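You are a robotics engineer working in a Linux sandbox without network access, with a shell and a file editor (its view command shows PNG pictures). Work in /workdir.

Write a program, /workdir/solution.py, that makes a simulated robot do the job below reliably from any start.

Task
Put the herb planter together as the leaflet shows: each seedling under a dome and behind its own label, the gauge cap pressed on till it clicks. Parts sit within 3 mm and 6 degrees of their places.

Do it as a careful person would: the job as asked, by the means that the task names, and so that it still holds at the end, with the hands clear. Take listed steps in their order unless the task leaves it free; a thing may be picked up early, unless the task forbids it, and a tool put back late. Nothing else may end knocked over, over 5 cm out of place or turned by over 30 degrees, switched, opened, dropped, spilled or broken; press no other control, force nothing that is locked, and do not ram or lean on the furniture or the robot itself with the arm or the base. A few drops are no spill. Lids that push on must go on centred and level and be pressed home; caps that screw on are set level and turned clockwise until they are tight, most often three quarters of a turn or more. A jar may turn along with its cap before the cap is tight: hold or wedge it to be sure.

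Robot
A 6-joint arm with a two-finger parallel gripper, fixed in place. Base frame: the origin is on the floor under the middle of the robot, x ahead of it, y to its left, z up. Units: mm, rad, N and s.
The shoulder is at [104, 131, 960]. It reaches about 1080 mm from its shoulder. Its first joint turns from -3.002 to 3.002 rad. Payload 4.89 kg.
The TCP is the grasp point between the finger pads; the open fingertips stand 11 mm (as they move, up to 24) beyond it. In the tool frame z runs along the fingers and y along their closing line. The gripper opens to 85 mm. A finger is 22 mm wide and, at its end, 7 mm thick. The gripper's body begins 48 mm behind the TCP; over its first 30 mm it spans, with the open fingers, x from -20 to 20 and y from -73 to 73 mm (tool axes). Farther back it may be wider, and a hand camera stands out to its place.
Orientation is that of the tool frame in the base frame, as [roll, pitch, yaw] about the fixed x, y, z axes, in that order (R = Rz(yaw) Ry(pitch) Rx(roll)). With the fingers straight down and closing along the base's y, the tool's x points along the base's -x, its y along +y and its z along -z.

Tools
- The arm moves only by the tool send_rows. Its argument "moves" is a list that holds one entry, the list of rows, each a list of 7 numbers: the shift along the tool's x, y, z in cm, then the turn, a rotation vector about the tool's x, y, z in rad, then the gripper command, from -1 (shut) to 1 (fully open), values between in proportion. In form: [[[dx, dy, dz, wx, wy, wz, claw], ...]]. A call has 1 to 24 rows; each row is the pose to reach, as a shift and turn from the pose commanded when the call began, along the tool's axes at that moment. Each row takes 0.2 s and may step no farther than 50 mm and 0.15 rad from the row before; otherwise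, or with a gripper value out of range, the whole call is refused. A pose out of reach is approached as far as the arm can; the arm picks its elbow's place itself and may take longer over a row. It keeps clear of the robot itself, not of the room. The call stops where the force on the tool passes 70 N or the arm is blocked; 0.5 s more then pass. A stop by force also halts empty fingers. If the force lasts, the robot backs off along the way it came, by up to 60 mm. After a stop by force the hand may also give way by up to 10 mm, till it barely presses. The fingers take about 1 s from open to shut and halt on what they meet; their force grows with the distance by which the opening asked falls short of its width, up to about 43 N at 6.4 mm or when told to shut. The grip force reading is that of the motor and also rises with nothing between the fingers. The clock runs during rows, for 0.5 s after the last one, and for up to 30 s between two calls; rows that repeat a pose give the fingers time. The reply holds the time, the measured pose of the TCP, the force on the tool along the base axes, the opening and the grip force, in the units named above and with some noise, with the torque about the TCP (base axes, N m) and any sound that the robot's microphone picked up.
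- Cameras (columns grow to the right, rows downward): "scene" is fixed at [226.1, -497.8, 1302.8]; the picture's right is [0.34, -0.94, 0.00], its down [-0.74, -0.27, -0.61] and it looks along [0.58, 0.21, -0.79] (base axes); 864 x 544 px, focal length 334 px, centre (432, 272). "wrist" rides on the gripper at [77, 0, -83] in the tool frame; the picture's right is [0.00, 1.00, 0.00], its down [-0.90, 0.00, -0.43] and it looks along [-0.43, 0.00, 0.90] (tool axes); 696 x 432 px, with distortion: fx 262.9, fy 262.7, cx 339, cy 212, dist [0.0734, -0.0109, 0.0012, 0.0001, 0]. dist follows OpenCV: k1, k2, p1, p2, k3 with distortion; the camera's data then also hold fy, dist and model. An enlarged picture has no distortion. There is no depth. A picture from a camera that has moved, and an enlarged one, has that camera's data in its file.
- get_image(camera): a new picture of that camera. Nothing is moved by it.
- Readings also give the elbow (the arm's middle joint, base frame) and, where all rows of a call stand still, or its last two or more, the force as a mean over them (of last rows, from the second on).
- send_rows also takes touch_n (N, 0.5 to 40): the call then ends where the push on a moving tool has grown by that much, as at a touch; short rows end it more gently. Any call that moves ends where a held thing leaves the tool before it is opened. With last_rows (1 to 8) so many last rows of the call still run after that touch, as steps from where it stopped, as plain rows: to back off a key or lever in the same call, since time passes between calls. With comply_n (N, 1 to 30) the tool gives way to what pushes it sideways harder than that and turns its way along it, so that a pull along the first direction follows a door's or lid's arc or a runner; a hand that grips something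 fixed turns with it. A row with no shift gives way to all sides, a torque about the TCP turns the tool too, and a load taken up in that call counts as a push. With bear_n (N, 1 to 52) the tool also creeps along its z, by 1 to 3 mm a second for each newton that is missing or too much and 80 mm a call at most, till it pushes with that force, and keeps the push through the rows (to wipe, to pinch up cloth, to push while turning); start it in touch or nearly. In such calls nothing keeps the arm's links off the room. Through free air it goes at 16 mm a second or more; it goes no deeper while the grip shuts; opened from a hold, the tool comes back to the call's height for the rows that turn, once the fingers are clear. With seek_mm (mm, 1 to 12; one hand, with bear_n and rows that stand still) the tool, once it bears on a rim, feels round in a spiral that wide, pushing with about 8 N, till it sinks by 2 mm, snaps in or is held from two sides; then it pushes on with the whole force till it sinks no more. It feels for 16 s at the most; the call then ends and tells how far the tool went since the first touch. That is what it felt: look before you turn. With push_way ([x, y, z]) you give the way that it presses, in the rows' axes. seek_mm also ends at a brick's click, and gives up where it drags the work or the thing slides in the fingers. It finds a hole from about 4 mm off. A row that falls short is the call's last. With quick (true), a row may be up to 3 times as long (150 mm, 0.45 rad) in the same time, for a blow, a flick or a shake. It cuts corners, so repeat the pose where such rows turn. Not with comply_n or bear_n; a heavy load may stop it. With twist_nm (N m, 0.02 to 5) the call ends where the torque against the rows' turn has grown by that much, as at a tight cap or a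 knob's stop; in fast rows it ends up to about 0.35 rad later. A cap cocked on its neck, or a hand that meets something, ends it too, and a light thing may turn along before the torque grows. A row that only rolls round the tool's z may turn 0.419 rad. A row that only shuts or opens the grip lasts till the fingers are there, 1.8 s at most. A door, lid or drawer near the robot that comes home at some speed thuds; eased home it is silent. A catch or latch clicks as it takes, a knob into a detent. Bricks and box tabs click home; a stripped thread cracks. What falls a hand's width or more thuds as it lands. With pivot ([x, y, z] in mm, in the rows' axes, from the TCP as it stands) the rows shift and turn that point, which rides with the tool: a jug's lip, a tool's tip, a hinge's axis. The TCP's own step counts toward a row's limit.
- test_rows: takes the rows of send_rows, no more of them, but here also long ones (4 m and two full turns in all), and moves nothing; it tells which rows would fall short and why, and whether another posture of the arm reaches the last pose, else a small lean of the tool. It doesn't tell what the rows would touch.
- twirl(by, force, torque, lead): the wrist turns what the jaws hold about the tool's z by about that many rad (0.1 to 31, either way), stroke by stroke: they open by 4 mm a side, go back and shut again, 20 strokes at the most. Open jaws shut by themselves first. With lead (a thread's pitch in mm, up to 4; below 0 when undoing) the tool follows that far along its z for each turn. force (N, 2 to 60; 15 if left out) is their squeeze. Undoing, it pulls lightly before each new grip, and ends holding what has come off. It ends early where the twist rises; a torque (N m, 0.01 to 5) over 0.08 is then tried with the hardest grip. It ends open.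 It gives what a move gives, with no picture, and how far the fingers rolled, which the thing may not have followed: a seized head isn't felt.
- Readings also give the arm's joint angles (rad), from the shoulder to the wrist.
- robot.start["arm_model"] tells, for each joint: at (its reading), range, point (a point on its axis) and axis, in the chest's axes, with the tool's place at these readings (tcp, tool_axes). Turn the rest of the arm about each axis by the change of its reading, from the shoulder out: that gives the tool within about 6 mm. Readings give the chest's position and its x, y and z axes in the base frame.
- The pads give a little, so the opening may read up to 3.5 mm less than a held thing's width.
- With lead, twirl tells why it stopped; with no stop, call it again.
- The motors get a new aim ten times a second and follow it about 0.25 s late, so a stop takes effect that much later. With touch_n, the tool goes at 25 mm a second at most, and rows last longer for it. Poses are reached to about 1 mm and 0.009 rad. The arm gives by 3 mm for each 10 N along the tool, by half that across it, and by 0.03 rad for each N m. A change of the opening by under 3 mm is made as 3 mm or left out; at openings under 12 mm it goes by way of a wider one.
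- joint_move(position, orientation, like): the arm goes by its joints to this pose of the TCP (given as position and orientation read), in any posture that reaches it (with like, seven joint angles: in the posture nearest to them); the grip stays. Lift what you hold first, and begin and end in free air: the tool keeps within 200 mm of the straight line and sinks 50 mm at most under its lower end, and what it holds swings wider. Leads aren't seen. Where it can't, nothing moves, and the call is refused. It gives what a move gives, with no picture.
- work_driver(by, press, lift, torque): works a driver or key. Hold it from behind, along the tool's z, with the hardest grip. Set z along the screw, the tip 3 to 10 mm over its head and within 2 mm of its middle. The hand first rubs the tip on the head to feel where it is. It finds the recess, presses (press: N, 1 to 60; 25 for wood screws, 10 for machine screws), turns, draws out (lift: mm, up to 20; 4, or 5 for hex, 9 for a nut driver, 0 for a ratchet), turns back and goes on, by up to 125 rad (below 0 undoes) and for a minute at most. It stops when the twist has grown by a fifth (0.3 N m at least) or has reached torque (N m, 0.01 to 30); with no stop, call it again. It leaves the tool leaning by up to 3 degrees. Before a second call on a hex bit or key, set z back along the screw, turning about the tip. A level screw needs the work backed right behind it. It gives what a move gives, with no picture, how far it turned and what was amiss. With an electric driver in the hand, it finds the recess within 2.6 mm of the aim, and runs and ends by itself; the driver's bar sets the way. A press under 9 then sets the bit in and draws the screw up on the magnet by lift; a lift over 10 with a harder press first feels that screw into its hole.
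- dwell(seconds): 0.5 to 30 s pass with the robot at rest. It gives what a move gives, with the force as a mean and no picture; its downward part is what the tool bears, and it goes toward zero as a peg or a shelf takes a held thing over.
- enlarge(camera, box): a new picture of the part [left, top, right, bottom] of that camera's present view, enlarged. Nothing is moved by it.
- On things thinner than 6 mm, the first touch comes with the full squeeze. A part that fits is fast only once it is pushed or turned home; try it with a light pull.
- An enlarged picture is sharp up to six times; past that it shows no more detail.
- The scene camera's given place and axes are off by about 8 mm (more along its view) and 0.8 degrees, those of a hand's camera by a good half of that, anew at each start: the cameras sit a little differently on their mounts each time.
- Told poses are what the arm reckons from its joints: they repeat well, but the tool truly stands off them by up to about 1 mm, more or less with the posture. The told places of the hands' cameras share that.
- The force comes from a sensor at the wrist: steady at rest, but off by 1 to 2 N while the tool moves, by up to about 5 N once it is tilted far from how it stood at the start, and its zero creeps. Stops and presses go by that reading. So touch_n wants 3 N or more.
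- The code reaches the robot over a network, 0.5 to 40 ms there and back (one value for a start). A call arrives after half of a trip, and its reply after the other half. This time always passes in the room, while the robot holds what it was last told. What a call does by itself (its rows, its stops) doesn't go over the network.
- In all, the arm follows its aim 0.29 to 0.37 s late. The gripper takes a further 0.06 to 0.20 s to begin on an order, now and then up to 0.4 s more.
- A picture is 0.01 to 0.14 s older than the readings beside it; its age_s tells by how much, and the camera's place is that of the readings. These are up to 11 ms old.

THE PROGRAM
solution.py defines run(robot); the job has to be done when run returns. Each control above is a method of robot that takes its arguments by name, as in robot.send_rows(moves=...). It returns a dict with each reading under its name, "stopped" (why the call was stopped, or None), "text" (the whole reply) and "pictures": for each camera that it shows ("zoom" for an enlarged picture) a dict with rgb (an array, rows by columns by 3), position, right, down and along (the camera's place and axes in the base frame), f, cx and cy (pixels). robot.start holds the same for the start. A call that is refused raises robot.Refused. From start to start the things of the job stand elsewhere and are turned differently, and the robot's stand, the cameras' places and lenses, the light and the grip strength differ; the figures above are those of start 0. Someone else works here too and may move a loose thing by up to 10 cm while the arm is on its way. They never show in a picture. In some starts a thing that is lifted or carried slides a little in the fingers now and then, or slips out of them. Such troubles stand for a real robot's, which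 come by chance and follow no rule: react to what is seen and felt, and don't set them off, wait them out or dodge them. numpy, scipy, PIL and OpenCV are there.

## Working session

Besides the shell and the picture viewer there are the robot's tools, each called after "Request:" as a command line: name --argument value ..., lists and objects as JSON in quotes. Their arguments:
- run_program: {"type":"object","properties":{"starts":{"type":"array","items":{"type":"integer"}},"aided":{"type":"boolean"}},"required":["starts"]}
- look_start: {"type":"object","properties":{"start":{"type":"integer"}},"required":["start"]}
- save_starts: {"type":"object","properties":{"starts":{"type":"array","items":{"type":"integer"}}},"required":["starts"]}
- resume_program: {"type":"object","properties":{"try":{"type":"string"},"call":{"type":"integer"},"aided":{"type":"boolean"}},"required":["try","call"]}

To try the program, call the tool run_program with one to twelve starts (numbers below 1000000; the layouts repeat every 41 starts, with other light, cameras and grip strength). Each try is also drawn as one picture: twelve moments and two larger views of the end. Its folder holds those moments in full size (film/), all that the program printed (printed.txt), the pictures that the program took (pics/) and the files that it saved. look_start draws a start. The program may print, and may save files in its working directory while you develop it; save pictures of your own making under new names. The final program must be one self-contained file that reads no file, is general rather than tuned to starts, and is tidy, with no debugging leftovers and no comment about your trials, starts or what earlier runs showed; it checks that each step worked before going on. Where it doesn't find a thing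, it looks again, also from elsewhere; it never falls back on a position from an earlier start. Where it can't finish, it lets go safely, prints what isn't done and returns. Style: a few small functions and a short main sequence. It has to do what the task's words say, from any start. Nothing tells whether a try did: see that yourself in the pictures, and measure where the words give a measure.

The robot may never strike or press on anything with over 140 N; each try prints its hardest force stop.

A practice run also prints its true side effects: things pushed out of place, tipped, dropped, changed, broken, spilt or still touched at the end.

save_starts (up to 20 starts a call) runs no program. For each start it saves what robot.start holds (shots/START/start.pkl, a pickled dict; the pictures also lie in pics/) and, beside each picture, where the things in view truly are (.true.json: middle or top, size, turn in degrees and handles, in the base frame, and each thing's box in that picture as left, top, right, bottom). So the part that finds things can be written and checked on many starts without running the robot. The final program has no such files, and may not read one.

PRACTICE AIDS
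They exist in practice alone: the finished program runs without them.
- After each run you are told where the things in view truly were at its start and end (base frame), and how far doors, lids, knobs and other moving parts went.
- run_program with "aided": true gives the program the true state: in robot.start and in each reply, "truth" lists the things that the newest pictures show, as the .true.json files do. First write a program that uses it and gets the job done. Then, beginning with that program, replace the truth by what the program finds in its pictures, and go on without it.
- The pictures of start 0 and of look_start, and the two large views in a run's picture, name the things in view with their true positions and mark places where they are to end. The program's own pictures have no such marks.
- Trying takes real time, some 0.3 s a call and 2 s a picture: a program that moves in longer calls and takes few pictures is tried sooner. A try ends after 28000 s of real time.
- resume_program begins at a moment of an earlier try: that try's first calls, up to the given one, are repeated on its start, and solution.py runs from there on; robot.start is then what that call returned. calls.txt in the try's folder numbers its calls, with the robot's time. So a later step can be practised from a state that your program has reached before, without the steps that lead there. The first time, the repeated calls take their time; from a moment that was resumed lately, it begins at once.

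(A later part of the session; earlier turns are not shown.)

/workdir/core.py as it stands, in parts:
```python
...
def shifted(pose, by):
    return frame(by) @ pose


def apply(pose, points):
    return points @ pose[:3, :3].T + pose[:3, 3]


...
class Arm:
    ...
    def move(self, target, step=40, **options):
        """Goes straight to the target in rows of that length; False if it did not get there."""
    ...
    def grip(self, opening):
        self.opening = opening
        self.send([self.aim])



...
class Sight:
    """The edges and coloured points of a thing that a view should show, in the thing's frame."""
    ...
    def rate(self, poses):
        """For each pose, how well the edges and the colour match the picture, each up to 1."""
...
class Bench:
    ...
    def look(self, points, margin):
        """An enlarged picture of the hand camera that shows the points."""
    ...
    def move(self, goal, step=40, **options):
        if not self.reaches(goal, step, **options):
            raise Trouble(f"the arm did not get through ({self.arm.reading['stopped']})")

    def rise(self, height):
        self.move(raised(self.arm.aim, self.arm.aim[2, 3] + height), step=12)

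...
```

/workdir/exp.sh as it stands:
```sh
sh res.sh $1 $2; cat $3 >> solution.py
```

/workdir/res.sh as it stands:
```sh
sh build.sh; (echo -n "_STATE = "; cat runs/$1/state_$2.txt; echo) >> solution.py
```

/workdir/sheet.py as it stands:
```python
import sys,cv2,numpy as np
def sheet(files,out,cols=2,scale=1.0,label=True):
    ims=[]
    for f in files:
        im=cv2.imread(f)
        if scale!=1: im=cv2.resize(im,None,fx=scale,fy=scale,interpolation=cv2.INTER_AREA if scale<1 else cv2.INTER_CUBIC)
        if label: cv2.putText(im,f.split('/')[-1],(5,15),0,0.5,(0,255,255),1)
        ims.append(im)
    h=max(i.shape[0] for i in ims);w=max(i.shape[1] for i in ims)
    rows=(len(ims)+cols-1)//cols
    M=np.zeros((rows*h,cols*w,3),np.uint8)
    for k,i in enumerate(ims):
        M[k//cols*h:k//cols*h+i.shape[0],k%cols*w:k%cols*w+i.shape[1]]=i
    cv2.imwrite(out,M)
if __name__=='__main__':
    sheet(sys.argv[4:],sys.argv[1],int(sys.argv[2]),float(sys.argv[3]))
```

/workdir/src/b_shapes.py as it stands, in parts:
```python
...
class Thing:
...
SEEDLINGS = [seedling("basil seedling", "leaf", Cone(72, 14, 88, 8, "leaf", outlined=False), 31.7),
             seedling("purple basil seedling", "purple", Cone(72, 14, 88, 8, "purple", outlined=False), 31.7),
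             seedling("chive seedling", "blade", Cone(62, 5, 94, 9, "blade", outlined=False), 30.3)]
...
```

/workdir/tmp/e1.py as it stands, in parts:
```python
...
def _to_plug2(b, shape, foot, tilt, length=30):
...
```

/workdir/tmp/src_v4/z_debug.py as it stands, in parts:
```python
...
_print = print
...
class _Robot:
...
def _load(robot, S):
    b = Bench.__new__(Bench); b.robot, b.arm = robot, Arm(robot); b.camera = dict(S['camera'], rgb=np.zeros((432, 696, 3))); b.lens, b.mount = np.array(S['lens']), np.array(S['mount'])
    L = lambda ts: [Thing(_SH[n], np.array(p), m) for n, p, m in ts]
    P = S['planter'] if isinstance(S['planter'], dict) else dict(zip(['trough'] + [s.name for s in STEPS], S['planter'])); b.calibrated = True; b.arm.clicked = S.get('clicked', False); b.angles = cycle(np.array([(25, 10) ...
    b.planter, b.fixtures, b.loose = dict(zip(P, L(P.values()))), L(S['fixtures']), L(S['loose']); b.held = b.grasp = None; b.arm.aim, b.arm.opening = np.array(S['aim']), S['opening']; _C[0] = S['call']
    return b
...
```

```bash
cd /workdir && grep -v "^  > " runs/042_start3/log.txt | sed -n '1,22p;/PLACE gauge tube/,/PLACE gauge float/p' | cut -c1-150
```

```text
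survey 294s mount [1.7 1.  2.6] [-2.1 -5.3  1.4]
PLACE deck call 38 t 52.9
   track deck [ 636.8 -187.9  740. ] -134.01 moved [-0.9 -0.3  0. ] m0.78 #1  ERR [ 0.8 -0.9] 0.0 tilt 0
   track deck [ 636.6 -187.8  740. ] -133.95 moved [-0.2  0.1  0. ] m0.78 #2  ERR [ 0.6 -0.8] 0.0 tilt 0
      [46] stop: row 5: the held thing left the tool; the [ 613.4 -159.1  820.4] [0.0, -0.2, -0.3] 0.0
Stopped short, as the deck slipped out of the fingers.
survey 53s mount [1.7 1.  2.6] [-2.1 -5.3  1.4]
PLACE deck call 71 t 124.9
   track deck [ 633.3 -183.2  740. ] -132.96 moved [-0.6  0.   0. ] m0.77 #3  ERR [ 0.3 -1.2] 0.0 tilt 0
   track deck [ 633.3 -183.3  740. ] -132.89 moved [ 0.  -0.1  0. ] m0.77 #4  ERR [ 0.3 -1.3] 0.0 tilt 0
   tilt 0 roll -1.33 w 14.1 f 40.3
  INSERT call 79
      TILTED planter deck [682.0, -442.0, 957.0] 30 -135.0 [922.0, 992.0]
   track trough [ 632.8 -392.4  740. ] -135.02 moved [-0.3  0.2  0. ] m0.78 #5  
   hold foot(tool) [ 0.4 -0.7 -0.8] turn [ 0.3  0.2 -0.1] m0.70 w 14.1 #6  ERR [ 1.  -0.4] 0.9 tilt 0
      [86] stop: row 14: touch as was asked; the commande [ 610.3 -362.   830. ] [0.2, -0.1, -1.3] 14.1
   in at [0.2 0.1 0.6] seat [ 632.8 -392.4  798. ] [0.2, -0.1, -1.3]
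   track deck [ 633.6 -393.1  798. ] -135.04 moved [ 0.8 -0.6  0. ] m0.75 #7  ERR [ 0.6 -1.1] -0.0 tilt 0
PLACE left pot call 89 t 173.9
   track pot [ 903.3 -273.5  740. ]  moved [-0.4 -0.3  0. ] m0.79 #8  ERR [ 0.4 -1.5] 0.0 tilt 0
   track pot [ 903.2 -273.4  740. ]  moved [-0.   0.2  0. ] m0.74 #9  ERR [ 0.4 -1.4] 0.0 tilt 0
   tilt 0 roll 0.06 w 52.5 f 15.1
PLACE gauge tube call 206 t 357.1
   track gauge tube [ 478.2 -671.2  750. ]  moved [-0.2  0.1  0. ] m0.76 #35  ERR [ 0.3 -0.2] 0.0 tilt 0
   track gauge tube [ 478.  -671.3  750. ]  moved [-0.2 -0.1  0. ] m0.77 #36  ERR [ 0.1 -0.3] 0.0 tilt 0
   tilt 0 roll 0.04 w 20.1 f 40.3
  INSERT call 214
      [216] stop: row 6: the held thing left the tool; the [ 554.1 -506.7  926.1] [-0.2, -0.2, 0.1] 0.0
      [216] heard: thud
   TROUBLE the gauge tube slipped out of the fingers
Stopped short, as the gauge tube slipped out of the fingers.
survey 48s mount [1.7 1.  2.6] [-2.1 -5.3  1.4]
PLACE gauge tube call 241 t 400.6
Stopped short, as no grasp reaches the gauge tube.
survey 38s mount [1.7 1.  2.6] [-2.1 -5.3  1.4]
PLACE gauge tube call 267 t 455.7
   track gauge tube [ 628.  -539.6  750. ]  moved [-0.5 -0.3  0. ] m0.76 #37  ERR [ 0.2 -1.4] 13.0 tilt 90
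   track gauge tube [ 627.9 -539.4  750. ]  moved [-0.1  0.2  0. ] m0.71 #38  ERR [ 0.1 -1.2] 13.0 tilt 90
   tilt -55 roll 1.59 w 20.1 f 41.1
  INSERT call 275
   hold foot(tool) [-1.7 -0.8  4.3] turn [ 0.2 -3.3 -0.2] m0.68 w 20.1 #39  ERR [ 0.7 -2.2] -2.2 tilt 179
   track deck [ 633.2 -393.   798. ] -134.81 moved [-1.3  0.5  0. ] m0.69 #40  ERR [ 0.2 -1. ] 0.0 tilt 0
      [282] stop: row 7: touch as was asked; the commanded [ 557.  -463.6  890.6] [-0.5, 1.5, 0.8] 20.1
      [285] stop: row 5: touch as was asked; the commanded [ 556.3 -462.8  890.7] [-0.1, 1.1, 0.9] 20.1
      [288] stop: row 5: touch as was asked; the commanded [ 554.7 -464.   890.3] [0.1, 1.1, 0.6] 20.1
      [291] stop: row 6: touch as was asked; the commanded [ 555.4 -464.5  890. ] [-0.3, 1.6, 0.7] 20.1
      [294] stop: row 6: touch as was asked; the commanded [ 557.3 -464.8  890.2] [-0.1, 1.0, 0.5] 20.1
      [297] stop: row 5: touch as was asked; the commanded [ 556.5 -463.9  890. ] [-0.5, 1.1, 0.7] 20.1
      [300] stop: row 5: touch as was asked; the commanded [ 556.8 -463.3  890.7] [0.1, 1.0, 0.4] 20.1
   hold foot(tool) [-0.   0.4  0.1] turn [-0.1 -0.   0.2] m0.68 w 20.1 #41  ERR [ 0.7 -1.9] -2.1 tilt 177
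   track deck [ 633.  -392.6  798. ] -134.65 moved [-0.2  0.4  0. ] m0.73 #42  ERR [ 0.  -0.6] 0.0 tilt 0
      [308] stop: row 8: touch as was asked; the commanded [ 556.7 -464.1  890. ] [0.2, 0.8, 0.7] 20.1
      [311] stop: row 5: touch as was asked; the commanded [ 555.2 -462.3  890.7] [0.2, 0.9, 0.7] 20.1
      [314] stop: row 6: touch as was asked; the commanded [ 555.2 -464.3  890.4] [-0.1, 1.1, 0.5] 20.1
      [317] stop: row 5: touch as was asked; the commanded [ 556.  -464.8  890.1] [-0.2, 1.0, 1.2] 20.1
      [320] stop: row 6: touch as was asked; the commanded [ 556.9 -464.2  889.8] [-0.1, 1.0, 0.9] 20.1
      [323] stop: row 5: touch as was asked; the commanded [ 557.6 -463.5  890.8] [0.1, 0.7, 0.4] 20.1
      [326] stop: row 6: touch as was asked; the commanded [ 557.1 -462.2  890.5] [0.2, 1.2, 0.6] 20.1
   hold foot(tool) [ 0.2 -0.2 -0.2] turn [0.1 0.1 0. ] m0.71 w 20.1 #43  ERR [ 0.9 -2.4] -2.0 tilt 176
   track deck [ 632.9 -392.8  798. ] -134.61 moved [-0.1 -0.2  0. ] m0.75 #44  ERR [-0.1 -0.8] 0.0 tilt 0
      [334] stop: row 7: touch as was asked; the commanded [ 556.4 -464.2  890. ] [0.3, 1.1, 0.6] 20.1
      [337] stop: row 6: touch as was asked; the commanded [ 554.2 -463.9  890.1] [0.1, 1.2, 0.8] 20.1
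      [340] stop: row 6: touch as was asked; the commanded [ 555.8 -465.1  890.3] [-0.3, 0.8, 0.7] 20.1
      [343] stop: row 6: touch as was asked; the commanded [ 556.7 -465.7  889.9] [-0.1, 1.1, 0.7] 20.1
      [346] stop: row 6: touch as was asked; the commanded [ 557.9 -464.   890.6] [0.1, 1.5, 1.0] 20.1
      [349] stop: row 5: touch as was asked; the commanded [ 557.9 -462.9  890.9] [0.4, 0.7, 0.5] 20.1
      [352] stop: row 5: touch as was asked; the commanded [ 556.  -461.8  890.8] [0.1, 0.8, 0.8] 20.1
   TROUBLE the gauge tube does not go in
Stopped short, as the gauge tube does not go in.
      [358] stop: row 7: touch as was asked; the commanded [ 543.9 -568.3  769.3] [0.4, 0.1, 0.6] 20.1
survey 36s mount [1.7 1.  2.6] [-2.1 -5.3  1.4]
PLACE gauge tube call 385 t 631.4
   track gauge tube [ 626.8 -542.   750.5]  moved [-0.2  0.1  0. ] m0.75 #45  ERR [-0.  -0.6] 13.5 tilt 90
   track gauge tube [ 626.2 -542.1  750.5]  moved [-0.5 -0.1  0. ] m0.69 #46  ERR [-0.6 -0.7] 13.5 tilt 90
   tilt -55 roll 1.60 w 20.1 f 40.8
  INSERT call 393
   hold foot(tool) [-0.7 -1.2  4.6] turn [ 0.3 -3.3 -0.8] m0.67 w 20.1 #47  ERR [ 0.5 -1.1] -1.3 tilt 179
   track deck [ 632.9 -392.5  798. ] -134.57 moved [-0.3  0.   0. ] m0.76 #48  ERR [-0.1 -0.5] 0.0 tilt 0
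      [400] stop: row 7: touch as was asked; the commanded [ 556.9 -464.4  891.9] [0.0, 1.6, 1.1] 20.1
      [403] stop: row 5: touch as was asked; the commanded [ 555.2 -463.3  891.8] [-0.1, 1.1, 0.7] 20.1
      [406] stop: row 5: touch as was asked; the commanded [ 555.8 -464.   891.6] [0.3, 1.2, 0.7] 20.1
      [409] stop: row 5: touch as was asked; the commanded [ 555.5 -465.   891.7] [0.0, 1.1, 0.3] 20.1
      [412] stop: row 6: touch as was asked; the commanded [ 557.  -464.5  891.6] [-0.2, 1.5, 0.9] 20.1
      [415] stop: row 5: touch as was asked; the commanded [ 556.7 -465.   891.7] [-0.3, 1.1, 0.8] 20.1
      [418] stop: row 5: touch as was asked; the commanded [ 557.  -462.9  892.1] [-0.5, 0.9, 0.5] 20.1
   hold foot(tool) [ 0.2 -0.2  0.8] turn [-0.  -0.2 -0.1] m0.69 w 20.1 #49  ERR [ 0.4 -1.3] -2.1 tilt 177
   track deck [ 632.8 -392.7  798. ] -134.60 moved [-0.1 -0.1  0. ] m0.75 #50  ERR [-0.2 -0.7] 0.0 tilt 0
      [426] stop: row 7: touch as was asked; the commanded [ 556.6 -463.7  891.7] [0.1, 1.3, 0.5] 20.1
      [429] stop: row 5: touch as was asked; the commanded [ 555.5 -463.4  891.7] [-0.1, 0.8, 0.7] 20.1
      [432] stop: row 6: touch as was asked; the commanded [ 555.2 -464.4  891.7] [0.0, 1.2, 0.2] 20.1
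      [435] stop: row 6: touch as was asked; the commanded [ 556.  -465.1  891.7] [-0.2, 1.1, 0.1] 20.1
      [438] stop: row 6: touch as was asked; the commanded [ 557.2 -465.   891.7] [-0.2, 0.8, 0.2] 20.1
      [441] stop: row 6: touch as was asked; the commanded [ 557.9 -464.   892.3] [-0.2, 1.0, 0.3] 20.1
      [444] stop: row 5: touch as was asked; the commanded [ 557.  -462.4  892.3] [-0.2, 1.1, 0.3] 20.1
   hold foot(tool) [0.3 0.2 0.1] turn [-0.1  0.2  0.2] m0.70 w 20.1 #51  ERR [ 1.  -2.2] -1.4 tilt 176
   track deck [ 632.8 -392.6  798. ] -134.59 moved [0.  0.1 0. ] m0.73 #52  ERR [-0.2 -0.6] 0.0 tilt 0
      [452] stop: row 7: touch as was asked; the commanded [ 556.1 -463.8  891.8] [-0.2, 0.9, 0.3] 20.1
      [455] stop: row 6: touch as was asked; the commanded [ 554.6 -463.1  891.9] [-0.4, 1.3, -0.1] 20.1
      [458] stop: row 6: touch as was asked; the commanded [ 554.6 -464.9  891.7] [-0.3, 1.1, 0.9] 20.1
      [461] stop: row 6: touch as was asked; the commanded [ 556.9 -465.3  891.5] [-0.5, 0.7, 0.4] 20.1
      [464] stop: row 5: touch as was asked; the commanded [ 557.3 -464.4  892.2] [-0.1, 1.0, 0.4] 20.1
      [467] stop: row 5: touch as was asked; the commanded [ 557.4 -462.5  892.3] [0.2, 1.2, 0.3] 20.1
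      [470] stop: row 6: touch as was asked; the commanded [ 555.7 -462.5  891.8] [0.3, 1.1, 1.0] 20.1
   TROUBLE the gauge tube does not go in
Stopped short, as the gauge tube does not go in.
      [476] stop: row 7: touch as was asked; the commanded [ 539.7 -569.9  769.8] [0.4, 0.0, 0.4] 20.1
survey 33s mount [1.7 1.  2.6] [-2.1 -5.3  1.4]
PLACE gauge tube call 503 t 806.0
   track gauge tube [ 624.2 -542.9  750.8]  moved [0.2 0.2 0. ] m0.72 #53  ERR [ 0.4 -0.6] 13.8 tilt 90
   track gauge tube [ 623.8 -542.8  750.8]  moved [-0.4  0.1  0. ] m0.69 #54  ERR [-0.  -0.5] 13.8 tilt 90
   tilt -50 roll 1.56 w 20.1 f 40.7
  INSERT call 511
      [513] stop: row 9: the held thing left the tool; the [ 546.  -525.5  917.5] [0.0, -0.3, 0.2] 0.0
   TROUBLE the gauge tube slipped out of the fingers
Stopped short, as the gauge tube slipped out of the fingers.
      TILTED purple basil label [451.0, -610.0, 774.0] 9 -126.0 [748.0, 801.0]
survey 41s mount [1.7 1.  2.6] [-2.1 -5.3  1.4]
PLACE gauge tube call 538 t 868.7
   track gauge tube [ 649.6 -648.4  750. ]  moved [-0.6  0.2  0. ] m0.75 #55  ERR [-0.3 -0.4] 14.0 tilt 90
   track gauge tube [ 649.9 -648.4  750. ]  moved [0.3 0.  0. ] m0.68 #56  ERR [-0.1 -0.3] 14.0 tilt 90
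   tilt -65 roll 0.88 w 19.2 f 40.7
  INSERT call 546
   hold foot(tool) [-1.8  0.8  3.5] turn [-0.2 -2.7  0.5] m0.70 w 19.2 #57  ERR [ 1.  -2.6] -0.6 tilt 1
   track deck [ 632.8 -393.1  798. ] -134.46 moved [ 0.3 -0.6  0. ] m0.72 #58  ERR [-0.2 -1.1] 0.0 tilt 0
      [554] stop: row 15: touch as was asked; the commande [ 554.9 -462.7  830.8] [-0.4, 1.4, 0.6] 19.2
   in at [ 0.4 -0.4 -0.2] seat [ 567.1 -480.   746. ] [-0.4, 1.4, 0.6]
   track gauge tube [ 566.5 -478.3  746. ]  moved [-0.6  1.7  0. ] m0.76 #59  ERR [ 0.6 -1.4] 0.0 tilt 2
PLACE gauge float call 557 t 920.2
```

```bash
cd /workdir && ls runs/042_start3/pics | sed -n '1,3p;$p'; python3 sheet.py tmp/s.jpg 3 0.7 runs/042_start3/d037* runs/042_start3/d038* runs/042_start3/d039* runs/042_start3/d055* runs/042_start3/d056* runs/042_start3/d057*; grep -v "^  > " runs/042_start3/log.txt | sed -n '/PLACE purple basil label/,$p' | cut -c1-150 | grep -v "track deck\|INSERT\|dome \["
```

```text
000_scene.json
000_scene.png
000_wrist.json
998_zoom.png
PLACE purple basil label call 676 t 1107.5
   track purple basil label [ 450.7 -610.2  750. ] -128.78 moved [0.7 1.  0. ] m0.58 #90  ERR [-0.3 -0.2] 2.0 tilt 9
   track purple basil label [ 450.5 -610.2  750. ] -128.75 moved [-0.2 -0.   0. ] m0.53 #91  ERR [-0.5 -0.2] 2.0 tilt 9
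   tilt 10 roll 1.00 w 2.7 f 35.6
   hold foot(tool) [-0.5  0.6 -1.4] turn [-0.  -0.1  0. ] m0.79 w 2.7 #92  ERR [-0.8 -1.6] 3.5 tilt 8
      [692] stop: row 7: touch as was asked; the commanded [ 626.6 -346.9  872.6] [0.2, 0.2, 0.6] 2.7
      [695] stop: row 4: touch as was asked; the commanded [ 626.9 -344.5  872.9] [0.6, -0.1, 0.7] 2.7
      [698] stop: row 5: touch as was asked; the commanded [ 625.7 -346.4  872.4] [0.6, 0.0, 0.5] 2.7
      [701] stop: row 5: touch as was asked; the commanded [ 626.6 -346.9  872.5] [0.4, 0.0, 0.4] 2.7
      [704] stop: row 5: touch as was asked; the commanded [ 627.  -347.6  872.5] [0.7, -0.2, 0.7] 2.7
      [707] stop: row 5: touch as was asked; the commanded [ 628.3 -347.   872.8] [0.1, -0.3, 0.2] 2.7
      [710] stop: row 4: touch as was asked; the commanded [ 628.4 -345.3  872.8] [0.3, 0.0, 0.3] 2.7
   hold foot(tool) [-0.1 -0.1  0. ] turn [ 0.1  0.1 -0. ] m0.76 w 2.7 #94  ERR [-0.6 -1.4] 3.9 tilt 8
      [718] stop: row 7: touch as was asked; the commanded [ 626.8 -346.7  872.6] [0.3, -0.2, 0.5] 2.7
      [721] stop: row 5: touch as was asked; the commanded [ 625.9 -345.3  872.5] [0.1, -0.3, 0.4] 2.7
      [724] stop: row 5: touch as was asked; the commanded [ 625.2 -346.5  872.1] [0.5, -0.5, 0.1] 2.7
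      [727] stop: row 5: touch as was asked; the commanded [ 626.5 -347.5  872.4] [0.5, 0.3, 0.2] 2.7
      [730] stop: row 4: touch as was asked; the commanded [ 628.4 -347.4  873.6] [0.3, -0.4, 0.4] 2.7
      [733] stop: row 4: touch as was asked; the commanded [ 628.3 -346.8  872.8] [0.7, -0.3, -0.1] 2.7
      [736] stop: row 4: touch as was asked; the commanded [ 628.  -344.   872.9] [0.3, -0.3, 0.7] 2.7
   hold foot(tool) [ 0.1 -0.  -0.6] turn [ 0.   0.3 -0.1] m0.78 w 2.7 #96  ERR [-0.6 -1.6] 4.8 tilt 8
      [744] stop: row 7: touch as was asked; the commanded [ 627.8 -345.8  872.7] [0.4, -0.3, 0.0] 2.7
      [747] stop: row 4: touch as was asked; the commanded [ 625.3 -346.3  872.4] [0.4, -0.1, 0.6] 2.7
      [750] stop: row 11: touch as was asked; the commande [ 625.5 -348.4  859.2] [-0.1, -0.2, 0.3] 2.7
   in at [-1.9 -2.4  1.7] seat [ 630.1 -344.1  804. ] [-0.1, -0.2, 0.3]
   track purple basil label [ 628.7 -346.3  804. ] -134.99 moved [-1.4 -2.2  0. ] m0.79 #98  ERR [-0.3 -1.3] 3.0 tilt 9
PLACE chive label call 753 t 1196.0
      TILTED purple basil label [629.0, -345.0, 828.0] 9 -135.0 [801.0, 856.0]
   track chive label [ 409.  -669.4  750. ] -126.27 moved [-0.4  1.3  0. ] m0.69 #99  ERR [ 1.  -0.4] -0.0 tilt 0
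   track chive label [ 408.4 -669.8  750. ] -126.12 moved [-0.5 -0.4 -0. ] m0.70 #100  ERR [ 0.4 -0.8] -0.0 tilt 0
   tilt 10 roll 0.87 w 2.7 f 35.9
   hold foot(tool) [-0.5  0.9 -0.1] turn [-0.1  0.1  0.1] m0.79 w 2.7 #101  ERR [-0.5 -1.5] -0.0 tilt 0
      [769] stop: row 14: touch as was asked; the commande [ 576.7 -397.2  859.6] [0.3, -0.3, 0.6] 2.7
   in at [ 0.2 -0.6  0.2] seat [ 579.8 -394.8  804. ] [0.3, -0.3, 0.6]
   track chive label [ 580. -395.  804.] -135.00 moved [ 0.2 -0.2  0. ] m0.74 #103  ERR [ 0. -1.] 0.0 tilt 0
INSPECT call 772
    basil label [-0.3 -0.5 -0.6] [-0.4  0.7  0.6] 0.63
    chive label [-0.6  0.5 -1.3] [0.  0.5 0.1] 0.61
    OUT purple basil label [ 628.1 -348.7  801. ] [   1.1   -1.2 -134.6] 0.57
Stopped short, as the purple basil label is out of its seat.
survey 29s mount [1.7 1.  2.6] [-2.1 -5.3  1.4]
PLACE purple basil label call 803 t 1259.4
   track purple basil label [ 629.2 -347.2  801. ] -134.97 moved [-0.2  0.3  0. ] m0.72 #104  ERR [-0.3 -2. ] -0.0 tilt 9
   track purple basil label [ 629.9 -346.7  801. ] -135.13 moved [0.7 0.5 0. ] m0.67 #105  ERR [ 0.4 -1.5] -0.0 tilt 9
   tilt 15 roll -1.43 w 2.7 f 35.7
   hold foot(tool) [ 0.3  0.4 -1.7] turn [-0.3 -1.3 -1.6] m0.55 w 2.7 #106  ERR [-0.7 -1. ] 0.8 tilt 8
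      [818] stop: row 9: touch as was asked; the commanded [ 635.4 -338.5  869.7] [-0.3, 0.2, 1.1] 2.7
      [821] stop: row 6: touch as was asked; the commanded [ 634.6 -337.2  869.6] [-0.2, 0.3, 1.1] 2.7
      [824] stop: row 7: touch as was asked; the commanded [ 634.6 -339.   868.3] [-0.9, 0.0, 0.2] 2.7
      [827] stop: row 6: touch as was asked; the commanded [ 634.8 -339.2  868.9] [-0.6, 0.5, 1.2] 2.7
      [830] stop: row 6: touch as was asked; the commanded [ 635.8 -339.4  869.8] [-1.2, 1.1, 0.9] 2.7
      [833] stop: row 6: touch as was asked; the commanded [ 637.2 -338.9  870.6] [-0.8, 0.7, 1.1] 2.7
      [836] stop: row 6: touch as was asked; the commanded [ 636.8 -337.6  869.9] [-0.2, 0.0, 0.8] 2.7
   hold foot(tool) [ 0.  -1.1 -1. ] turn [0.6 0.8 0.8] m0.44 w 2.7 #108  ERR [ 0.3 -0.3] 1.8 tilt 7
      [844] stop: row 8: touch as was asked; the commanded [ 635.5 -339.1  869.7] [-0.4, 0.2, 1.4] 2.7
      [847] stop: row 6: touch as was asked; the commanded [ 633.5 -338.2  869.4] [-0.3, 0.3, 1.4] 2.7
      [850] stop: row 9: touch as was asked; the commanded [ 632.9 -340.   863.1] [-1.4, 0.1, 0.2] 2.7
      [853] stop: row 6: touch as was asked; the commanded [ 634.8 -340.3  869.2] [-0.7, 0.3, 0.1] 2.7
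      [856] stop: row 5: touch as was asked; the commanded [ 635.7 -339.7  869.7] [-1.0, 0.1, 1.1] 2.7
      [859] stop: row 6: touch as was asked; the commanded [ 636.6 -339.1  869.8] [-1.0, 0.5, 1.3] 2.7
      [862] stop: row 5: touch as was asked; the commanded [ 635.6 -337.5  869.8] [-0.4, 0.3, 1.5] 2.7
   hold foot(tool) [0.5 0.6 1.2] turn [-0.1  0.9 -1. ] m0.56 w 2.7 #110  ERR [ 0.1 -0.6] 1.2 tilt 8
      [870] stop: row 8: touch as was asked; the commanded [ 635.1 -339.4  869.7] [-0.7, -0.2, 1.1] 2.7
      [873] stop: row 6: touch as was asked; the commanded [ 632.9 -339.2  869.6] [-0.5, 0.3, 0.6] 2.7
   in at [-2.5 -1.7 -1.6] seat [ 630.7 -343.9  804. ] [-0.6, 0.6, 3.0]
   track purple basil label [ 629.2 -345.7  804. ] -136.68 moved [-1.5 -1.8  0. ] m0.72 #112  ERR [ 0.2 -0.7] 3.0 tilt 9
INSPECT call 879
    basil label [ 0.3 -0.6  0.9] [-0.3 -0.2  0.6] 0.61
    chive label [-0.5  0.6 -0.6] [ 0.4  1.1 -0.1] 0.62
    OUT purple basil label [ 629.  -346.7  802.9] [   2.6    0.4 -136.2] 0.53
Stopped short, as the purple basil label is out of its seat.
survey 32s mount [1.7 1.  2.6] [-2.1 -5.3  1.4]
PLACE purple basil label call 910 t 1401.5
INSPECT call 910
    basil label [ 0.3 -0.5  0.5] [-0.1 -1.5  0.1] 0.61
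    chive label [-0.4  0.6 -0.4] [ 0.3  1.1 -0.1] 0.61
    OUT purple basil label [ 629.5 -345.7  804.4] [   3.5    2.  -137.1] 0.54
Stopped short, as the purple basil label is out of its seat.
survey 30s mount [1.7 1.  2.6] [-2.1 -5.3  1.4]
PLACE purple basil label call 941 t 1454.0
INSPECT call 941
    basil label [ 0.4 -0.5  0.4] [-0.2 -2.1  0.3] 0.60
    purple basil label [1.9 0.4 0. ] [-0.4  5.3 -2.3] 0.54
    chive label [-0.6  0.6 -0.8] [0.2 1.1 0.3] 0.61
The planter is put together.
```

View /workdir/tmp/s.jpg

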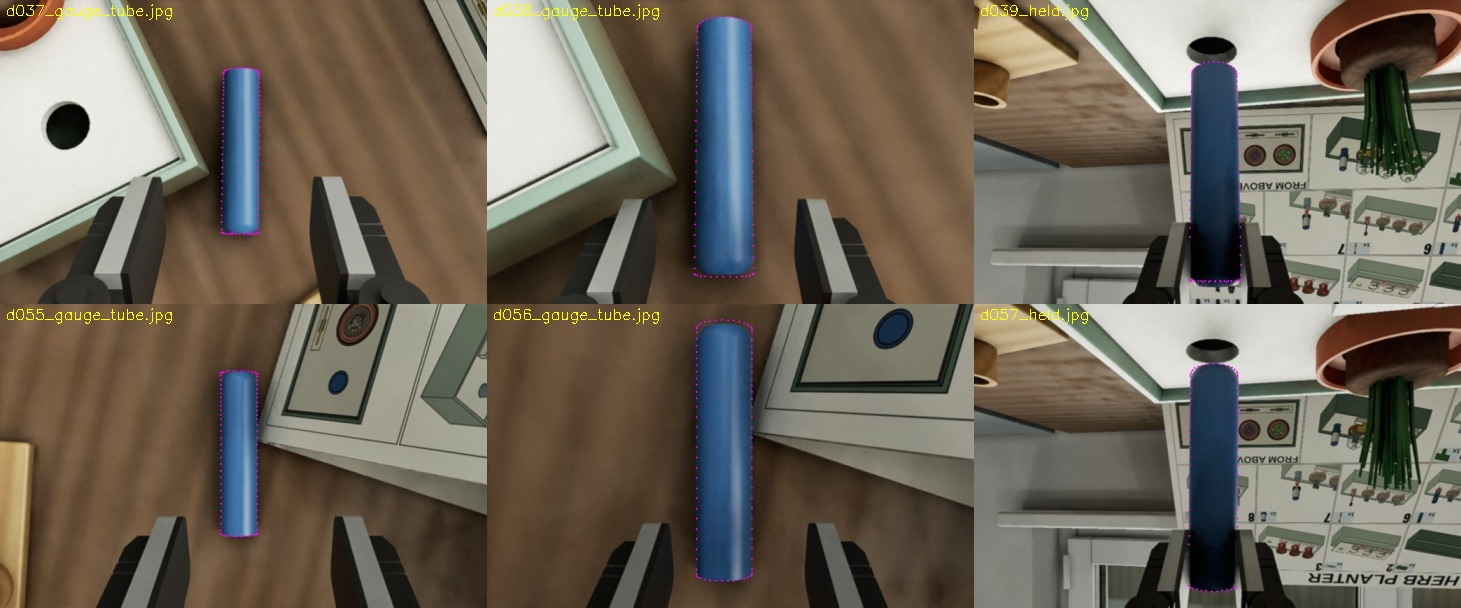

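```bash
cd /workdir && grep -B7 "Stopped" runs/042_start7/log.txt | cut -c1-150; N=$(grep FAIL runs/042_start7/log.txt | sed 's/.*#\([0-9]*\).*/\1/'); F=""; for n in $N; do F="$F $(ls runs/042_start7/d$(printf %03d $((n-1)))* runs/042_start7/d$(printf %03d $n)*)"; done; python3 sheet.py tmp/s.jpg 3 0.6 $F; grep -h "left the tool" runs/0[0-4]*/log.txt 2>/dev/null | grep " 0.0$" | cut -c1-100
```

```text
      [123] stop: row 3: the held thing left the tool; the [ 834.2 -213.2  847.7] [0.1, -0.7, -0.6] 32.8
      [124] stop: row 3: the held thing left the tool; the [ 834.  -213.   861.7] [0.2, -0.4, -0.4] 31.3
   tilt 5 roll -0.25 w 31.3 f 0.0
  INSERT call 125
   track pot [ 644.2 -257.9  757. ]  moved [0.2 0.1 0. ] m0.76 #23  ERR [-0.7  0.2] 0.0 tilt 0
   in at [-0.3 -0.3 11.4] seat [ 644.2 -257.9  761. ] [0.1, -0.4, 0.5]
   track basil seedling [ 640.2 -254.8  761. ]  moved [-4.   3.1  0. ] m0.00 #24 FAIL ERR [-136.9    3.3] 16.0 tilt 0
Stopped short, as the basil seedling is not where it was.
--
   track chive seedling [ 888.1 -167.7  745. ]  moved [-0.2 -0.   0. ] m0.53 #34  ERR [-1.  -0.7] -0.0 tilt 0
      [210] stop: row 2: the held thing left the tool; the [ 890.2 -168.4  832.6] [0.3, -0.9, 0.0] 29.9
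   tilt 5 roll -0.01 w 29.9 f 0.0
  INSERT call 211
   track pot [ 543.3 -359.   757. ]  moved [-0.8 -0.7  0. ] m0.80 #35  ERR [-0.7 -0.1] -0.0 tilt 0
   in at [-0.1 -0.6 11.3] seat [ 543.3 -359.   761. ] [0.2, -0.8, 1.0]
   track chive seedling [ 539.8 -355.7  761. ]  moved [-3.5  3.4  0. ] m0.00 #36 FAIL ERR [-54.3 -46.6] -0.0 tilt 0
Stopped short, as the chive seedling is not where it was.
--
PLACE chive seedling call 246 t 406.7
   track chive seedling [ 887.8 -167.7  745. ]  moved [-0.6  0.2  0. ] m0.53 #37  ERR [-1.3 -0.7] 0.0 tilt 0
   track chive seedling [ 888.  -167.9  745. ]  moved [ 0.2 -0.1  0. ] m0.51 #38  ERR [-1.1 -0.8] 0.0 tilt 0
   tilt 5 roll -0.01 w 30.4 f 0.8
  INSERT call 256
   track pot [ 490.8 -406.   757. ]  moved [-1.3 -1.1  0. ] m0.00 #39 FAIL ERR [-53.2 -47.1] 0.0 tilt 0
   TROUBLE the pot is not where it was
Stopped short, as the pot is not where it was.
      [206] stop: row 3: the held thing left the tool; the [ 932.5 -252.5 1071.3] [-0.4, -0.7, 0.1] 
      [381] stop: row 5: the held thing left the tool; the [ 450.8 -499.   852.7] [0.1, -0.1, 0.8] 0
      [46] stop: row 5: the held thing left the tool; the [ 613.4 -159.1  820.4] [0.0, -0.2, -0.3] 0
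      [216] stop: row 6: the held thing left the tool; the [ 554.1 -506.7  926.1] [-0.2, -0.2, 0.1] 
      [513] stop: row 9: the held thing left the tool; the [ 546.  -525.5  917.5] [0.0, -0.3, 0.2] 0
      [309] stop: row 5: the held thing left the tool; the [ 392.3 -607.9  877.7] [0.4, 0.8, 0.1] 0.
```

View /workdir/tmp/s.jpg

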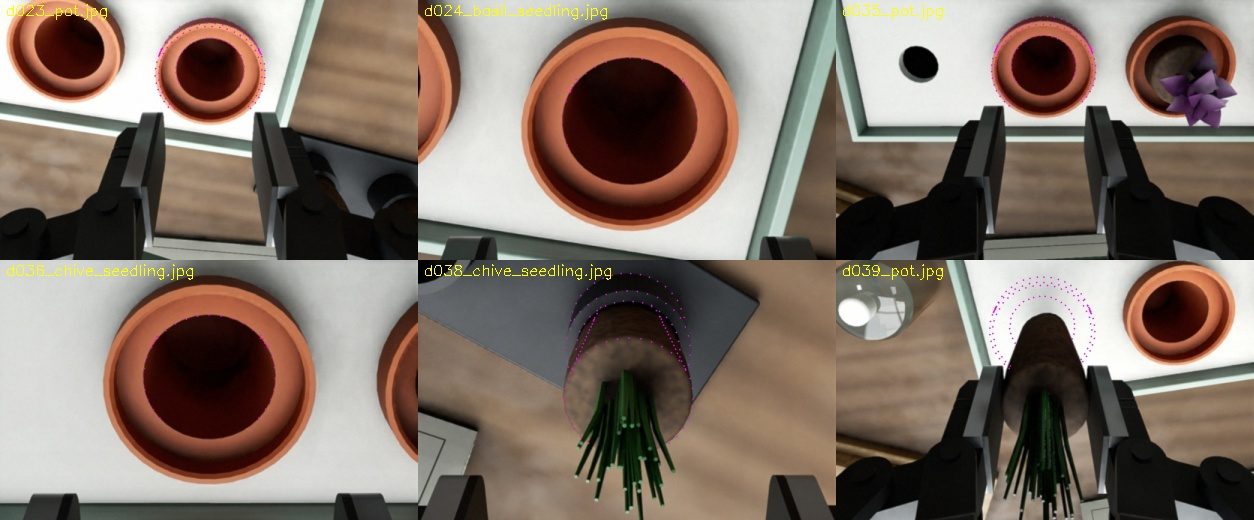

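```bash
cd /workdir && grep -E "trough|survey|PLACE|seedling \[|left the tool|  tilt" runs/042_start7/log.txt | sed -n '1,62p' | cut -c1-140; grep -h -B1 "tilt.* f [0-2]\.[0-9]$" runs/042_start[01358]/log.txt | cut -c1-100 | grep -v "^--" | grep -v track; sed -n '119,127p' runs/042_start7/calls.txt | cut -c1-220
```

```text
survey 283s mount [-0.4 -1.7 -0.5] [-4.6 -1.1  0.4]
  > basil seedling [ 832.8 -213.4  789. ] 0.0  0.54
  > chive seedling [ 888.4 -167.8  792. ] 0.0  0.53
  > purple basil seedling [ 777.1 -259.3  789. ] 0.0  0.51
  > trough [ 558.3 -318.9  774.6] -135.0  0.79
PLACE deck call 38 t 52.2
   tilt 0 roll -1.45 w 13.9 f 23.0
   track trough [ 560.7 -321.5  740. ] -135.00 moved [ 2.4 -2.6  0. ] m0.67 #3  
PLACE left pot call 56 t 106.7
   tilt 0 roll -0.07 w 52.4 f 12.3
PLACE middle pot call 75 t 135.9
   tilt 0 roll 0.07 w 52.9 f 13.1
PLACE right pot call 94 t 165.3
   tilt 0 roll -0.04 w 52.0 f 12.5
PLACE basil seedling call 113 t 195.8
   track basil seedling [ 832.6 -213.4  745. ]  moved [-0.4  0.1  0. ] m0.50 #21  ERR [-0.5 -0.3] 0.0 tilt 0
   track basil seedling [ 832.2 -213.1  745. ]  moved [-0.3  0.3  0. ] m0.48 #22  ERR [-0.8 -0.1] 0.0 tilt 0
      [123] stop: row 3: the held thing left the tool; the [ 834.2 -213.2  847.7] [0.1, -0.7, -0.6] 32.8
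      [124] stop: row 3: the held thing left the tool; the [ 834.  -213.   861.7] [0.2, -0.4, -0.4] 31.3
   tilt 5 roll -0.25 w 31.3 f 0.0
   track basil seedling [ 640.2 -254.8  761. ]  moved [-4.   3.1  0. ] m0.00 #24 FAIL ERR [-136.9    3.3] 16.0 tilt 0
survey 50s mount [-0.4 -1.7 -0.5] [-4.6 -1.1  0.4]
  > chive seedling [ 888.4 -168.   792. ] 0.0  0.56
  > purple basil seedling [ 777.2 -259.3  789. ] 0.0  0.55
  > basil seedling [ 832.5 -213.6  789. ] 0.0  0.55
  > trough [ 561.4 -321.   774.6] -135.0  0.67
PLACE basil seedling call 160 t 257.6
   track basil seedling [ 832.6 -213.3  745. ]  moved [-0.   0.3  0. ] m0.49 #25  ERR [ 0.5 -0.3] 0.0 tilt 0
   track basil seedling [ 832.4 -213.3  745. ]  moved [-0.2  0.   0. ] m0.40 #26  ERR [ 0.3 -0.3] 0.0 tilt 0
   tilt 5 roll -0.26 w 32.5 f 1.7
   track basil seedling [ 643.9 -257.   761. ]  moved [-0.3  0.8  0. ] m0.69 #28  ERR [-1.2  0.1] -0.0 tilt 0
PLACE purple basil seedling call 180 t 315.7
   track purple basil seedling [ 777.2 -259.1  745. ]  moved [-0.   0.3  0. ] m0.53 #29  ERR [ 0.1 -1. ] 0.0 tilt 0
   track purple basil seedling [ 776.7 -258.9  745. ]  moved [-0.6  0.2  0. ] m0.51 #30  ERR [-0.4 -0.8] 0.0 tilt 0
   tilt 5 roll 0.00 w 31.6 f 2.2
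   track purple basil seedling [ 593.4 -309.   761. ]  moved [-0.6 -0.8  0. ] m0.55 #32  ERR [-0.6  0.1] -0.0 tilt 0
PLACE chive seedling call 200 t 344.8
   track chive seedling [ 888.3 -167.7  745. ]  moved [-0.2  0.4  0. ] m0.53 #33  ERR [-0.8 -0.6] -0.0 tilt 0
   track chive seedling [ 888.1 -167.7  745. ]  moved [-0.2 -0.   0. ] m0.53 #34  ERR [-1.  -0.7] -0.0 tilt 0
      [210] stop: row 2: the held thing left the tool; the [ 890.2 -168.4  832.6] [0.3, -0.9, 0.0] 29.9
   tilt 5 roll -0.01 w 29.9 f 0.0
   track chive seedling [ 539.8 -355.7  761. ]  moved [-3.5  3.4  0. ] m0.00 #36 FAIL ERR [-54.3 -46.6] -0.0 tilt 0
survey 80s mount [-0.4 -1.7 -0.5] [-4.6 -1.1  0.4]
  > chive seedling [ 888.4 -167.9  792. ] 0.0  0.52
  > trough [ 510.1 -366.8  774.6] -134.9  0.67
PLACE chive seedling call 246 t 406.7
   track chive seedling [ 887.8 -167.7  745. ]  moved [-0.6  0.2  0. ] m0.53 #37  ERR [-1.3 -0.7] 0.0 tilt 0
   track chive seedling [ 888.  -167.9  745. ]  moved [ 0.2 -0.1  0. ] m0.51 #38  ERR [-1.1 -0.8] 0.0 tilt 0
   tilt 5 roll -0.01 w 30.4 f 0.8
survey 66s mount [-0.4 -1.7 -0.5] [-4.6 -1.1  0.4]
  > chive seedling [ 888.  -168.8  790.4] -0.0  0.43
  > trough [ 558.9 -318.6  774.6] -135.0  0.67
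PLACE chive seedling call 294 t 507.8
   track chive seedling [ 884.6 -167.   743.4]  moved [-3.3  1.7  0. ] m0.47 #40  ERR [-3.3  0.9] -1.6 tilt 0
   track chive seedling [ 884.  -167.   743.4]  moved [-0.6  0.1  0. ] m0.37 #41  ERR [-3.9  1. ] -1.6 tilt 0
   tilt 5 roll -0.01 w 29.9 f 1.4
   track chive seedling [ 543.8 -359.4  761. ]  moved [ 0.4 -0.6  0. ] m0.71 #43  ERR [-1.2 -0.3] -0.0 tilt 0
PLACE gauge tube call 314 t 567.5
   tilt 0 roll 0.08 w 20.1 f 22.3
PLACE gauge float call 333 t 596.6
   tilt 5 roll -0.03 w 11.2 f 23.0
PLACE gauge cap call 352 t 628.0
      [122] stop: row 1: the held thing left the tool; the [799.6 -14.4 813.8] [0.2, 0.0, 0.7] 32.1
   tilt -5 roll -0.02 w 32.1 f 1.2
   tilt 5 roll 0.06 w 31.2 f 0.9
   tilt 5 roll 0.05 w 30.0 f 1.7
      [152] stop: row 4: the held thing left the tool; the [839.8 -71.2 855.7] [0.4, -0.2, -0.5] 32.
   tilt 5 roll 0.09 w 32.7 f 1.1
      [177] stop: row 1: the held thing left the tool; the [ 780.5 -111.8  814.5] [0.4, -0.2, -0.5] 
   tilt 5 roll 0.01 w 32.7 f 0.8
   tilt 5 roll -0.02 w 29.7 f 1.3
   tilt 5 roll -0.22 w 32.7 f 1.5
      [175] stop: row 1: the held thing left the tool; the [ 787.8 -239.6  814.3] [-0.2, -0.1, 0.5] 
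   tilt 5 roll 0.03 w 32.4 f 0.8
   tilt 5 roll 0.02 w 30.3 f 0.4
   tilt -15 roll -0.62 w 32.3 f 0.7
   tilt -10 roll 0.03 w 32.3 f 1.0
   tilt -20 roll 0.00 w 30.8 f 0.8
      [142] stop: row 1: the held thing left the tool; the [ 850.7 -269.   814.6] [-0.1, 0.4, 1.0] 3
   tilt 5 roll 0.03 w 32.0 f 1.3
   tilt -5 roll 0.02 w 29.6 f 1.7
119 206.3 s send_rows
120 207.3 s send_rows
121 208.7 s send_rows
122 209.7 s send_rows
123 210.8 s send_rows
124 211.8 s send_rows
125 212.8 s send_rows
126 213.9 s send_rows
127 215.7 s send_rows
```

```bash
cd /workdir && grep "hold foot" runs/042_start7/log.txt | cut -c1-70 | head -20; cp tmp/lib_e.py tmp/e1.py && cat >> tmp/e1.py <<'E'
def _off(b, part, g):
    pose = b.arm.pose @ inv(g)
    v = b.look(apply(pose, part.shape.skin), 25)
    t = Thing(part.shape, pose); e, c = Sight(t, v, []).rate(pose[None])
    o = [o for o in _T if o['name'] == part.shape.name]
    if not o: return 'none'
    o = o[0]
    return 'dz %.0f t%s e%.2f c%.2f' % (o['foot_top_z'][0] - pose[2, 3], o['tilt'], e[0], c[0])
def _f(b, n=4):
    fs = []
    for _ in range(n): b.arm.grip(b.arm.opening); fs.append(b.arm.reading['finger_force'])
    return ' '.join('%.1f' % f for f in fs)
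def run(robot):
    b = _load(_Robot(robot), _STATE)
    for k, (shape, sq) in enumerate(zip(SEEDLINGS, [(31.7, 31.7, 31.7, 31.7, 31.7, 31.7, 30.7, 30.7), (32.7, 32.7, 32.7, 31.7, 31.7, 29.7, 29.7), (30.3, 30.3, 30.3, 30.3, 30.3, 30.3, 29.3, 29.3)])):
        part, g = _to_plug2(b, shape, 45, 5)
        for s in sq:
            for w in (s + 6.2, s + 3.1, s): b.arm.grip(w)
            f = _f(b); w = b.arm.width; st = ''
            for _ in range(3):
                if b.arm.move(shifted(part.pose @ g, 48 * Z), 12): break
                st += 'S'
            _print(shape.name, s, w, f, st, _off(b, part, g))
            b.arm.move(shifted(part.pose @ g, 3 * Z), 6)
            b.arm.grip(45); b.arm.move(shifted(part.pose @ g, 0 * Z), 12)
        b.rise(80)
E
sh exp.sh 042_start7 113 tmp/e1.py
```

```text
   hold foot(tool) [ 0.1 -0.1 -0.2] turn [ 0.1 -0.2 -0.2] m0.73 w 13.9
   hold foot(tool) [-0.5 -0.3  1.8] turn [ 0.2 -0.2 -0. ] m0.76 w 52.4
   hold foot(tool) [-1.6 -0.1  1.9] turn [ 0.2 -0.4  0.2] m0.74 w 52.9
   hold foot(tool) [-1.6 -0.1  1.3] turn [ 0.1 -0.3 -0.2] m0.73 w 52.0
   hold foot(tool) [1.  0.1 0.7] turn [-0.2  0.7  0.1] m0.76 w 20.1 #4
   hold foot(tool) [-0.6 -0.1  0.6] turn [ 0.1 -0.4  0.2] m0.21 w 11.2
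   hold foot(tool) [-0.3 -0.4  0.9] turn [0.3 0.2 0.1] m0.61 w 20.4 #5
   hold foot(tool) [ 0.4 -0.4  0.2] turn [ 0.2 -0.1  0. ] m0.45 w 15.1
   hold foot(tool) [ 0.2 -0.4 -0.1] turn [0.2 0.2 0.1] m0.44 w 15.1 #6
   hold foot(tool) [-0.  -0.6  0.1] turn [ 0.4  0.  -0.1] m0.45 w 15.1
   hold foot(tool) [-0.1  0.1 -0.7] turn [ 0.1 -0.  -0. ] m0.75 w 2.7 
   hold foot(tool) [-0.1 -0.1  0.4] turn [-0.1 -0.1  0. ] m0.80 w 2.7 
   hold foot(tool) [0.  0.2 0.3] turn [ 0.2 -0.2 -0.3] m0.79 w 2.7 #86
```

Request:
resume_program --try "042_start7" --call 113 --aided true

```text
start 7: the program ran to its end; ended at 531 s after 291 calls; force stops 0; side effects: none; picture: runs/043_start7/film.png
truly, at the start (base frame, mm): planter deck middle [436.0, -224.0, 750.0], turned -145.0 degrees; planter pot middle [682.0, -130.0, 769.0], turned 168.0 degrees; basil seedling middle [833.0, -213.0, 791.0], turned -141.0 degrees; basil label middle [378.0, -636.0, 774.0], turned -161.0 degrees; seedling dome middle [407.0, -452.0, 777.0], turned -155.0 degrees; planter pot middle [638.0, -24.0, 769.0], turned 138.0 degrees; purple basil seedling middle [777.0, -258.0, 791.0], turned -141.0 degrees; purple basil label middle [520.0, -588.0, 774.0], turned -161.0 degrees; seedling dome middle [302.0, -465.0, 777.0], turned -136.0 degrees; planter pot middle [819.0, -27.0, 769.0], turned 67.0 degrees; chive seedling middle [889.0, -167.0, 794.0], turned -141.0 degrees; chive label middle [449.0, -612.0, 774.0], turned -161.0 degrees; seedling dome middle [256.0, -553.0, 777.0], turned -128.0 degrees; gauge tube middle [505.0, -652.0, 794.0], turned -161.0 degrees; gauge float middle [430.0, -678.0, 803.0], turned -161.0 degrees; gauge cap middle [308.0, -373.0, 767.0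], turned -142.0 degrees
truly, at the end (base frame, mm): planter deck middle [562.0, -321.0, 808.0], turned -135.0 degrees; planter pot middle [645.0, -258.0, 786.0], turned -177.0 degrees; basil seedling middle [834.0, -212.0, 791.0], turned -153.0 degrees; basil label middle [378.0, -636.0, 774.0], turned -161.0 degrees; seedling dome middle [407.0, -452.0, 777.0], turned -155.0 degrees; planter pot middle [594.0, -308.0, 786.0], turned 73.0 degrees; purple basil seedling middle [777.0, -258.0, 791.0], turned -149.0 degrees; purple basil label middle [520.0, -588.0, 774.0], turned -161.0 degrees; seedling dome middle [302.0, -465.0, 777.0], turned -136.0 degrees; planter pot middle [544.0, -359.0, 786.0], turned 3.0 degrees; chive seedling middle [889.0, -168.0, 794.0], turned -137.0 degrees; chive label middle [449.0, -612.0, 774.0], turned -161.0 degrees; seedling dome middle [256.0, -553.0, 777.0], turned -128.0 degrees; gauge tube middle [505.0, -652.0, 794.0], turned -161.0 degrees; gauge float middle [430.0, -678.0, 803.0], turned -161.0 degrees; gauge cap middle [308.0, -373.0, 767.0], turned -142.0 degrees
cost 0.19340825575833476
basil seedling 31.7 32.0 2.5 3.1 2.3 2.1  dz -0 t0 e0.42 c0.27
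basil seedling 31.7 32.0 2.2 1.7 2.1 2.5  dz 0 t0 e0.43 c0.31
basil seedling 31.7 32.0 3.8 2.6 1.9 2.3  dz -1 t0 e0.41 c0.35
basil seedling 31.7 32.0 2.2 1.7 1.4 1.4  dz 1 t0 e0.47 c0.27
basil seedling 31.7 32.8 1.1 1.3 0.9 1.4  dz -0 t0 e0.31 c0.26
basil seedling 31.7 32.0 2.1 2.6 2.1 1.9  dz -1 t0 e0.40 c0.28
basil seedling 30.7 31.6 3.4 2.5 1.8 1.7  dz 0 t0 e0.51 c0.18
basil seedling 30.7 31.3 2.0 2.0 2.2 2.0  dz -1 t1 e0.58 c0.20
cost 0.3407961641493116
purple basil seedling 32.7 33.2 1.3 1.0 1.1 1.0  dz -0 t0 e0.45 c0.38
purple basil seedling 32.7 32.8 1.8 1.4 1.3 1.4  dz -1 t0 e0.43 c0.33
purple basil seedling 32.7 33.2 1.0 0.9 1.0 1.0  dz -0 t0 e0.37 c0.36
purple basil seedling 31.7 32.5 1.9 1.2 1.6 1.7  dz -1 t0 e0.43 c0.31
purple basil seedling 31.7 32.8 2.7 1.5 0.9 1.6  dz -0 t0 e0.41 c0.30
purple basil seedling 29.7 30.8 3.4 3.2 3.0 2.5  dz -0 t0 e0.48 c0.37
purple basil seedling 29.7 31.3 3.4 2.6 1.6 1.7  dz -1 t0 e0.44 c0.33
cost 0.00025062658472795426
chive seedling 30.3 31.3 0.8 1.2 0.7 1.0  dz -1 t0 e0.28 c0.60
chive seedling 30.3 30.8 1.7 1.0 0.6 0.6  dz 0 t0 e0.37 c0.60
chive seedling 30.3 29.9 1.7 1.5 1.8 1.6  dz -1 t0 e0.44 c0.56
chive seedling 30.3 29.9 1.4 1.3 1.6 1.1  dz 0 t0 e0.43 c0.59
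chive seedling 30.3 30.8 0.3 1.2 1.3 0.8  dz 0 t0 e0.55 c0.57
chive seedling 30.3 29.9 1.6 1.3 2.2 1.7  dz -0 t0 e0.56 c0.54
chive seedling 29.3 29.2 1.8 1.9 2.3 2.8  dz -0 t0 e0.39 c0.59
chive seedling 29.3 29.2 2.7 2.4 1.9 2.0  dz -0 t0 e0.30 c0.57
```

```bash
cd /workdir && cp tmp/lib_e.py tmp/e1.py && cat >> tmp/e1.py <<'E'
def run(robot):
    b = _load(_Robot(robot), _STATE)
    for k, (shape, sq) in enumerate(zip(SEEDLINGS, [[31.7] * 16, [31.7] * 10, [30.3] * 16])):
        part, g = _to_plug2(b, shape, 45, 5, 15); out = []
        b.arm.grip(50)
        for s in sq:
            st = ''
            for w in (s + 6.2, s + 3.1, s):
                b.arm.grip(w); st += 'c' * bool(b.arm.reading['stopped'])
            w = b.arm.width
            for _ in range(3):
                if b.arm.move(shifted(part.pose @ g, 48 * Z), 12): break
                st += 'S'
            out.append('%.1f/%.1f%s' % (w, b.arm.reading['finger_force'], st))
            b.arm.move(shifted(part.pose @ g, 3 * Z), 10)
            b.arm.grip(50); b.arm.move(shifted(part.pose @ g, 0 * Z), 12)
        _print(shape.name, ' '.join(out))
        b.rise(80)
E
sh exp.sh 042_start7 113 tmp/e1.py
```

```text
(no output)
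```

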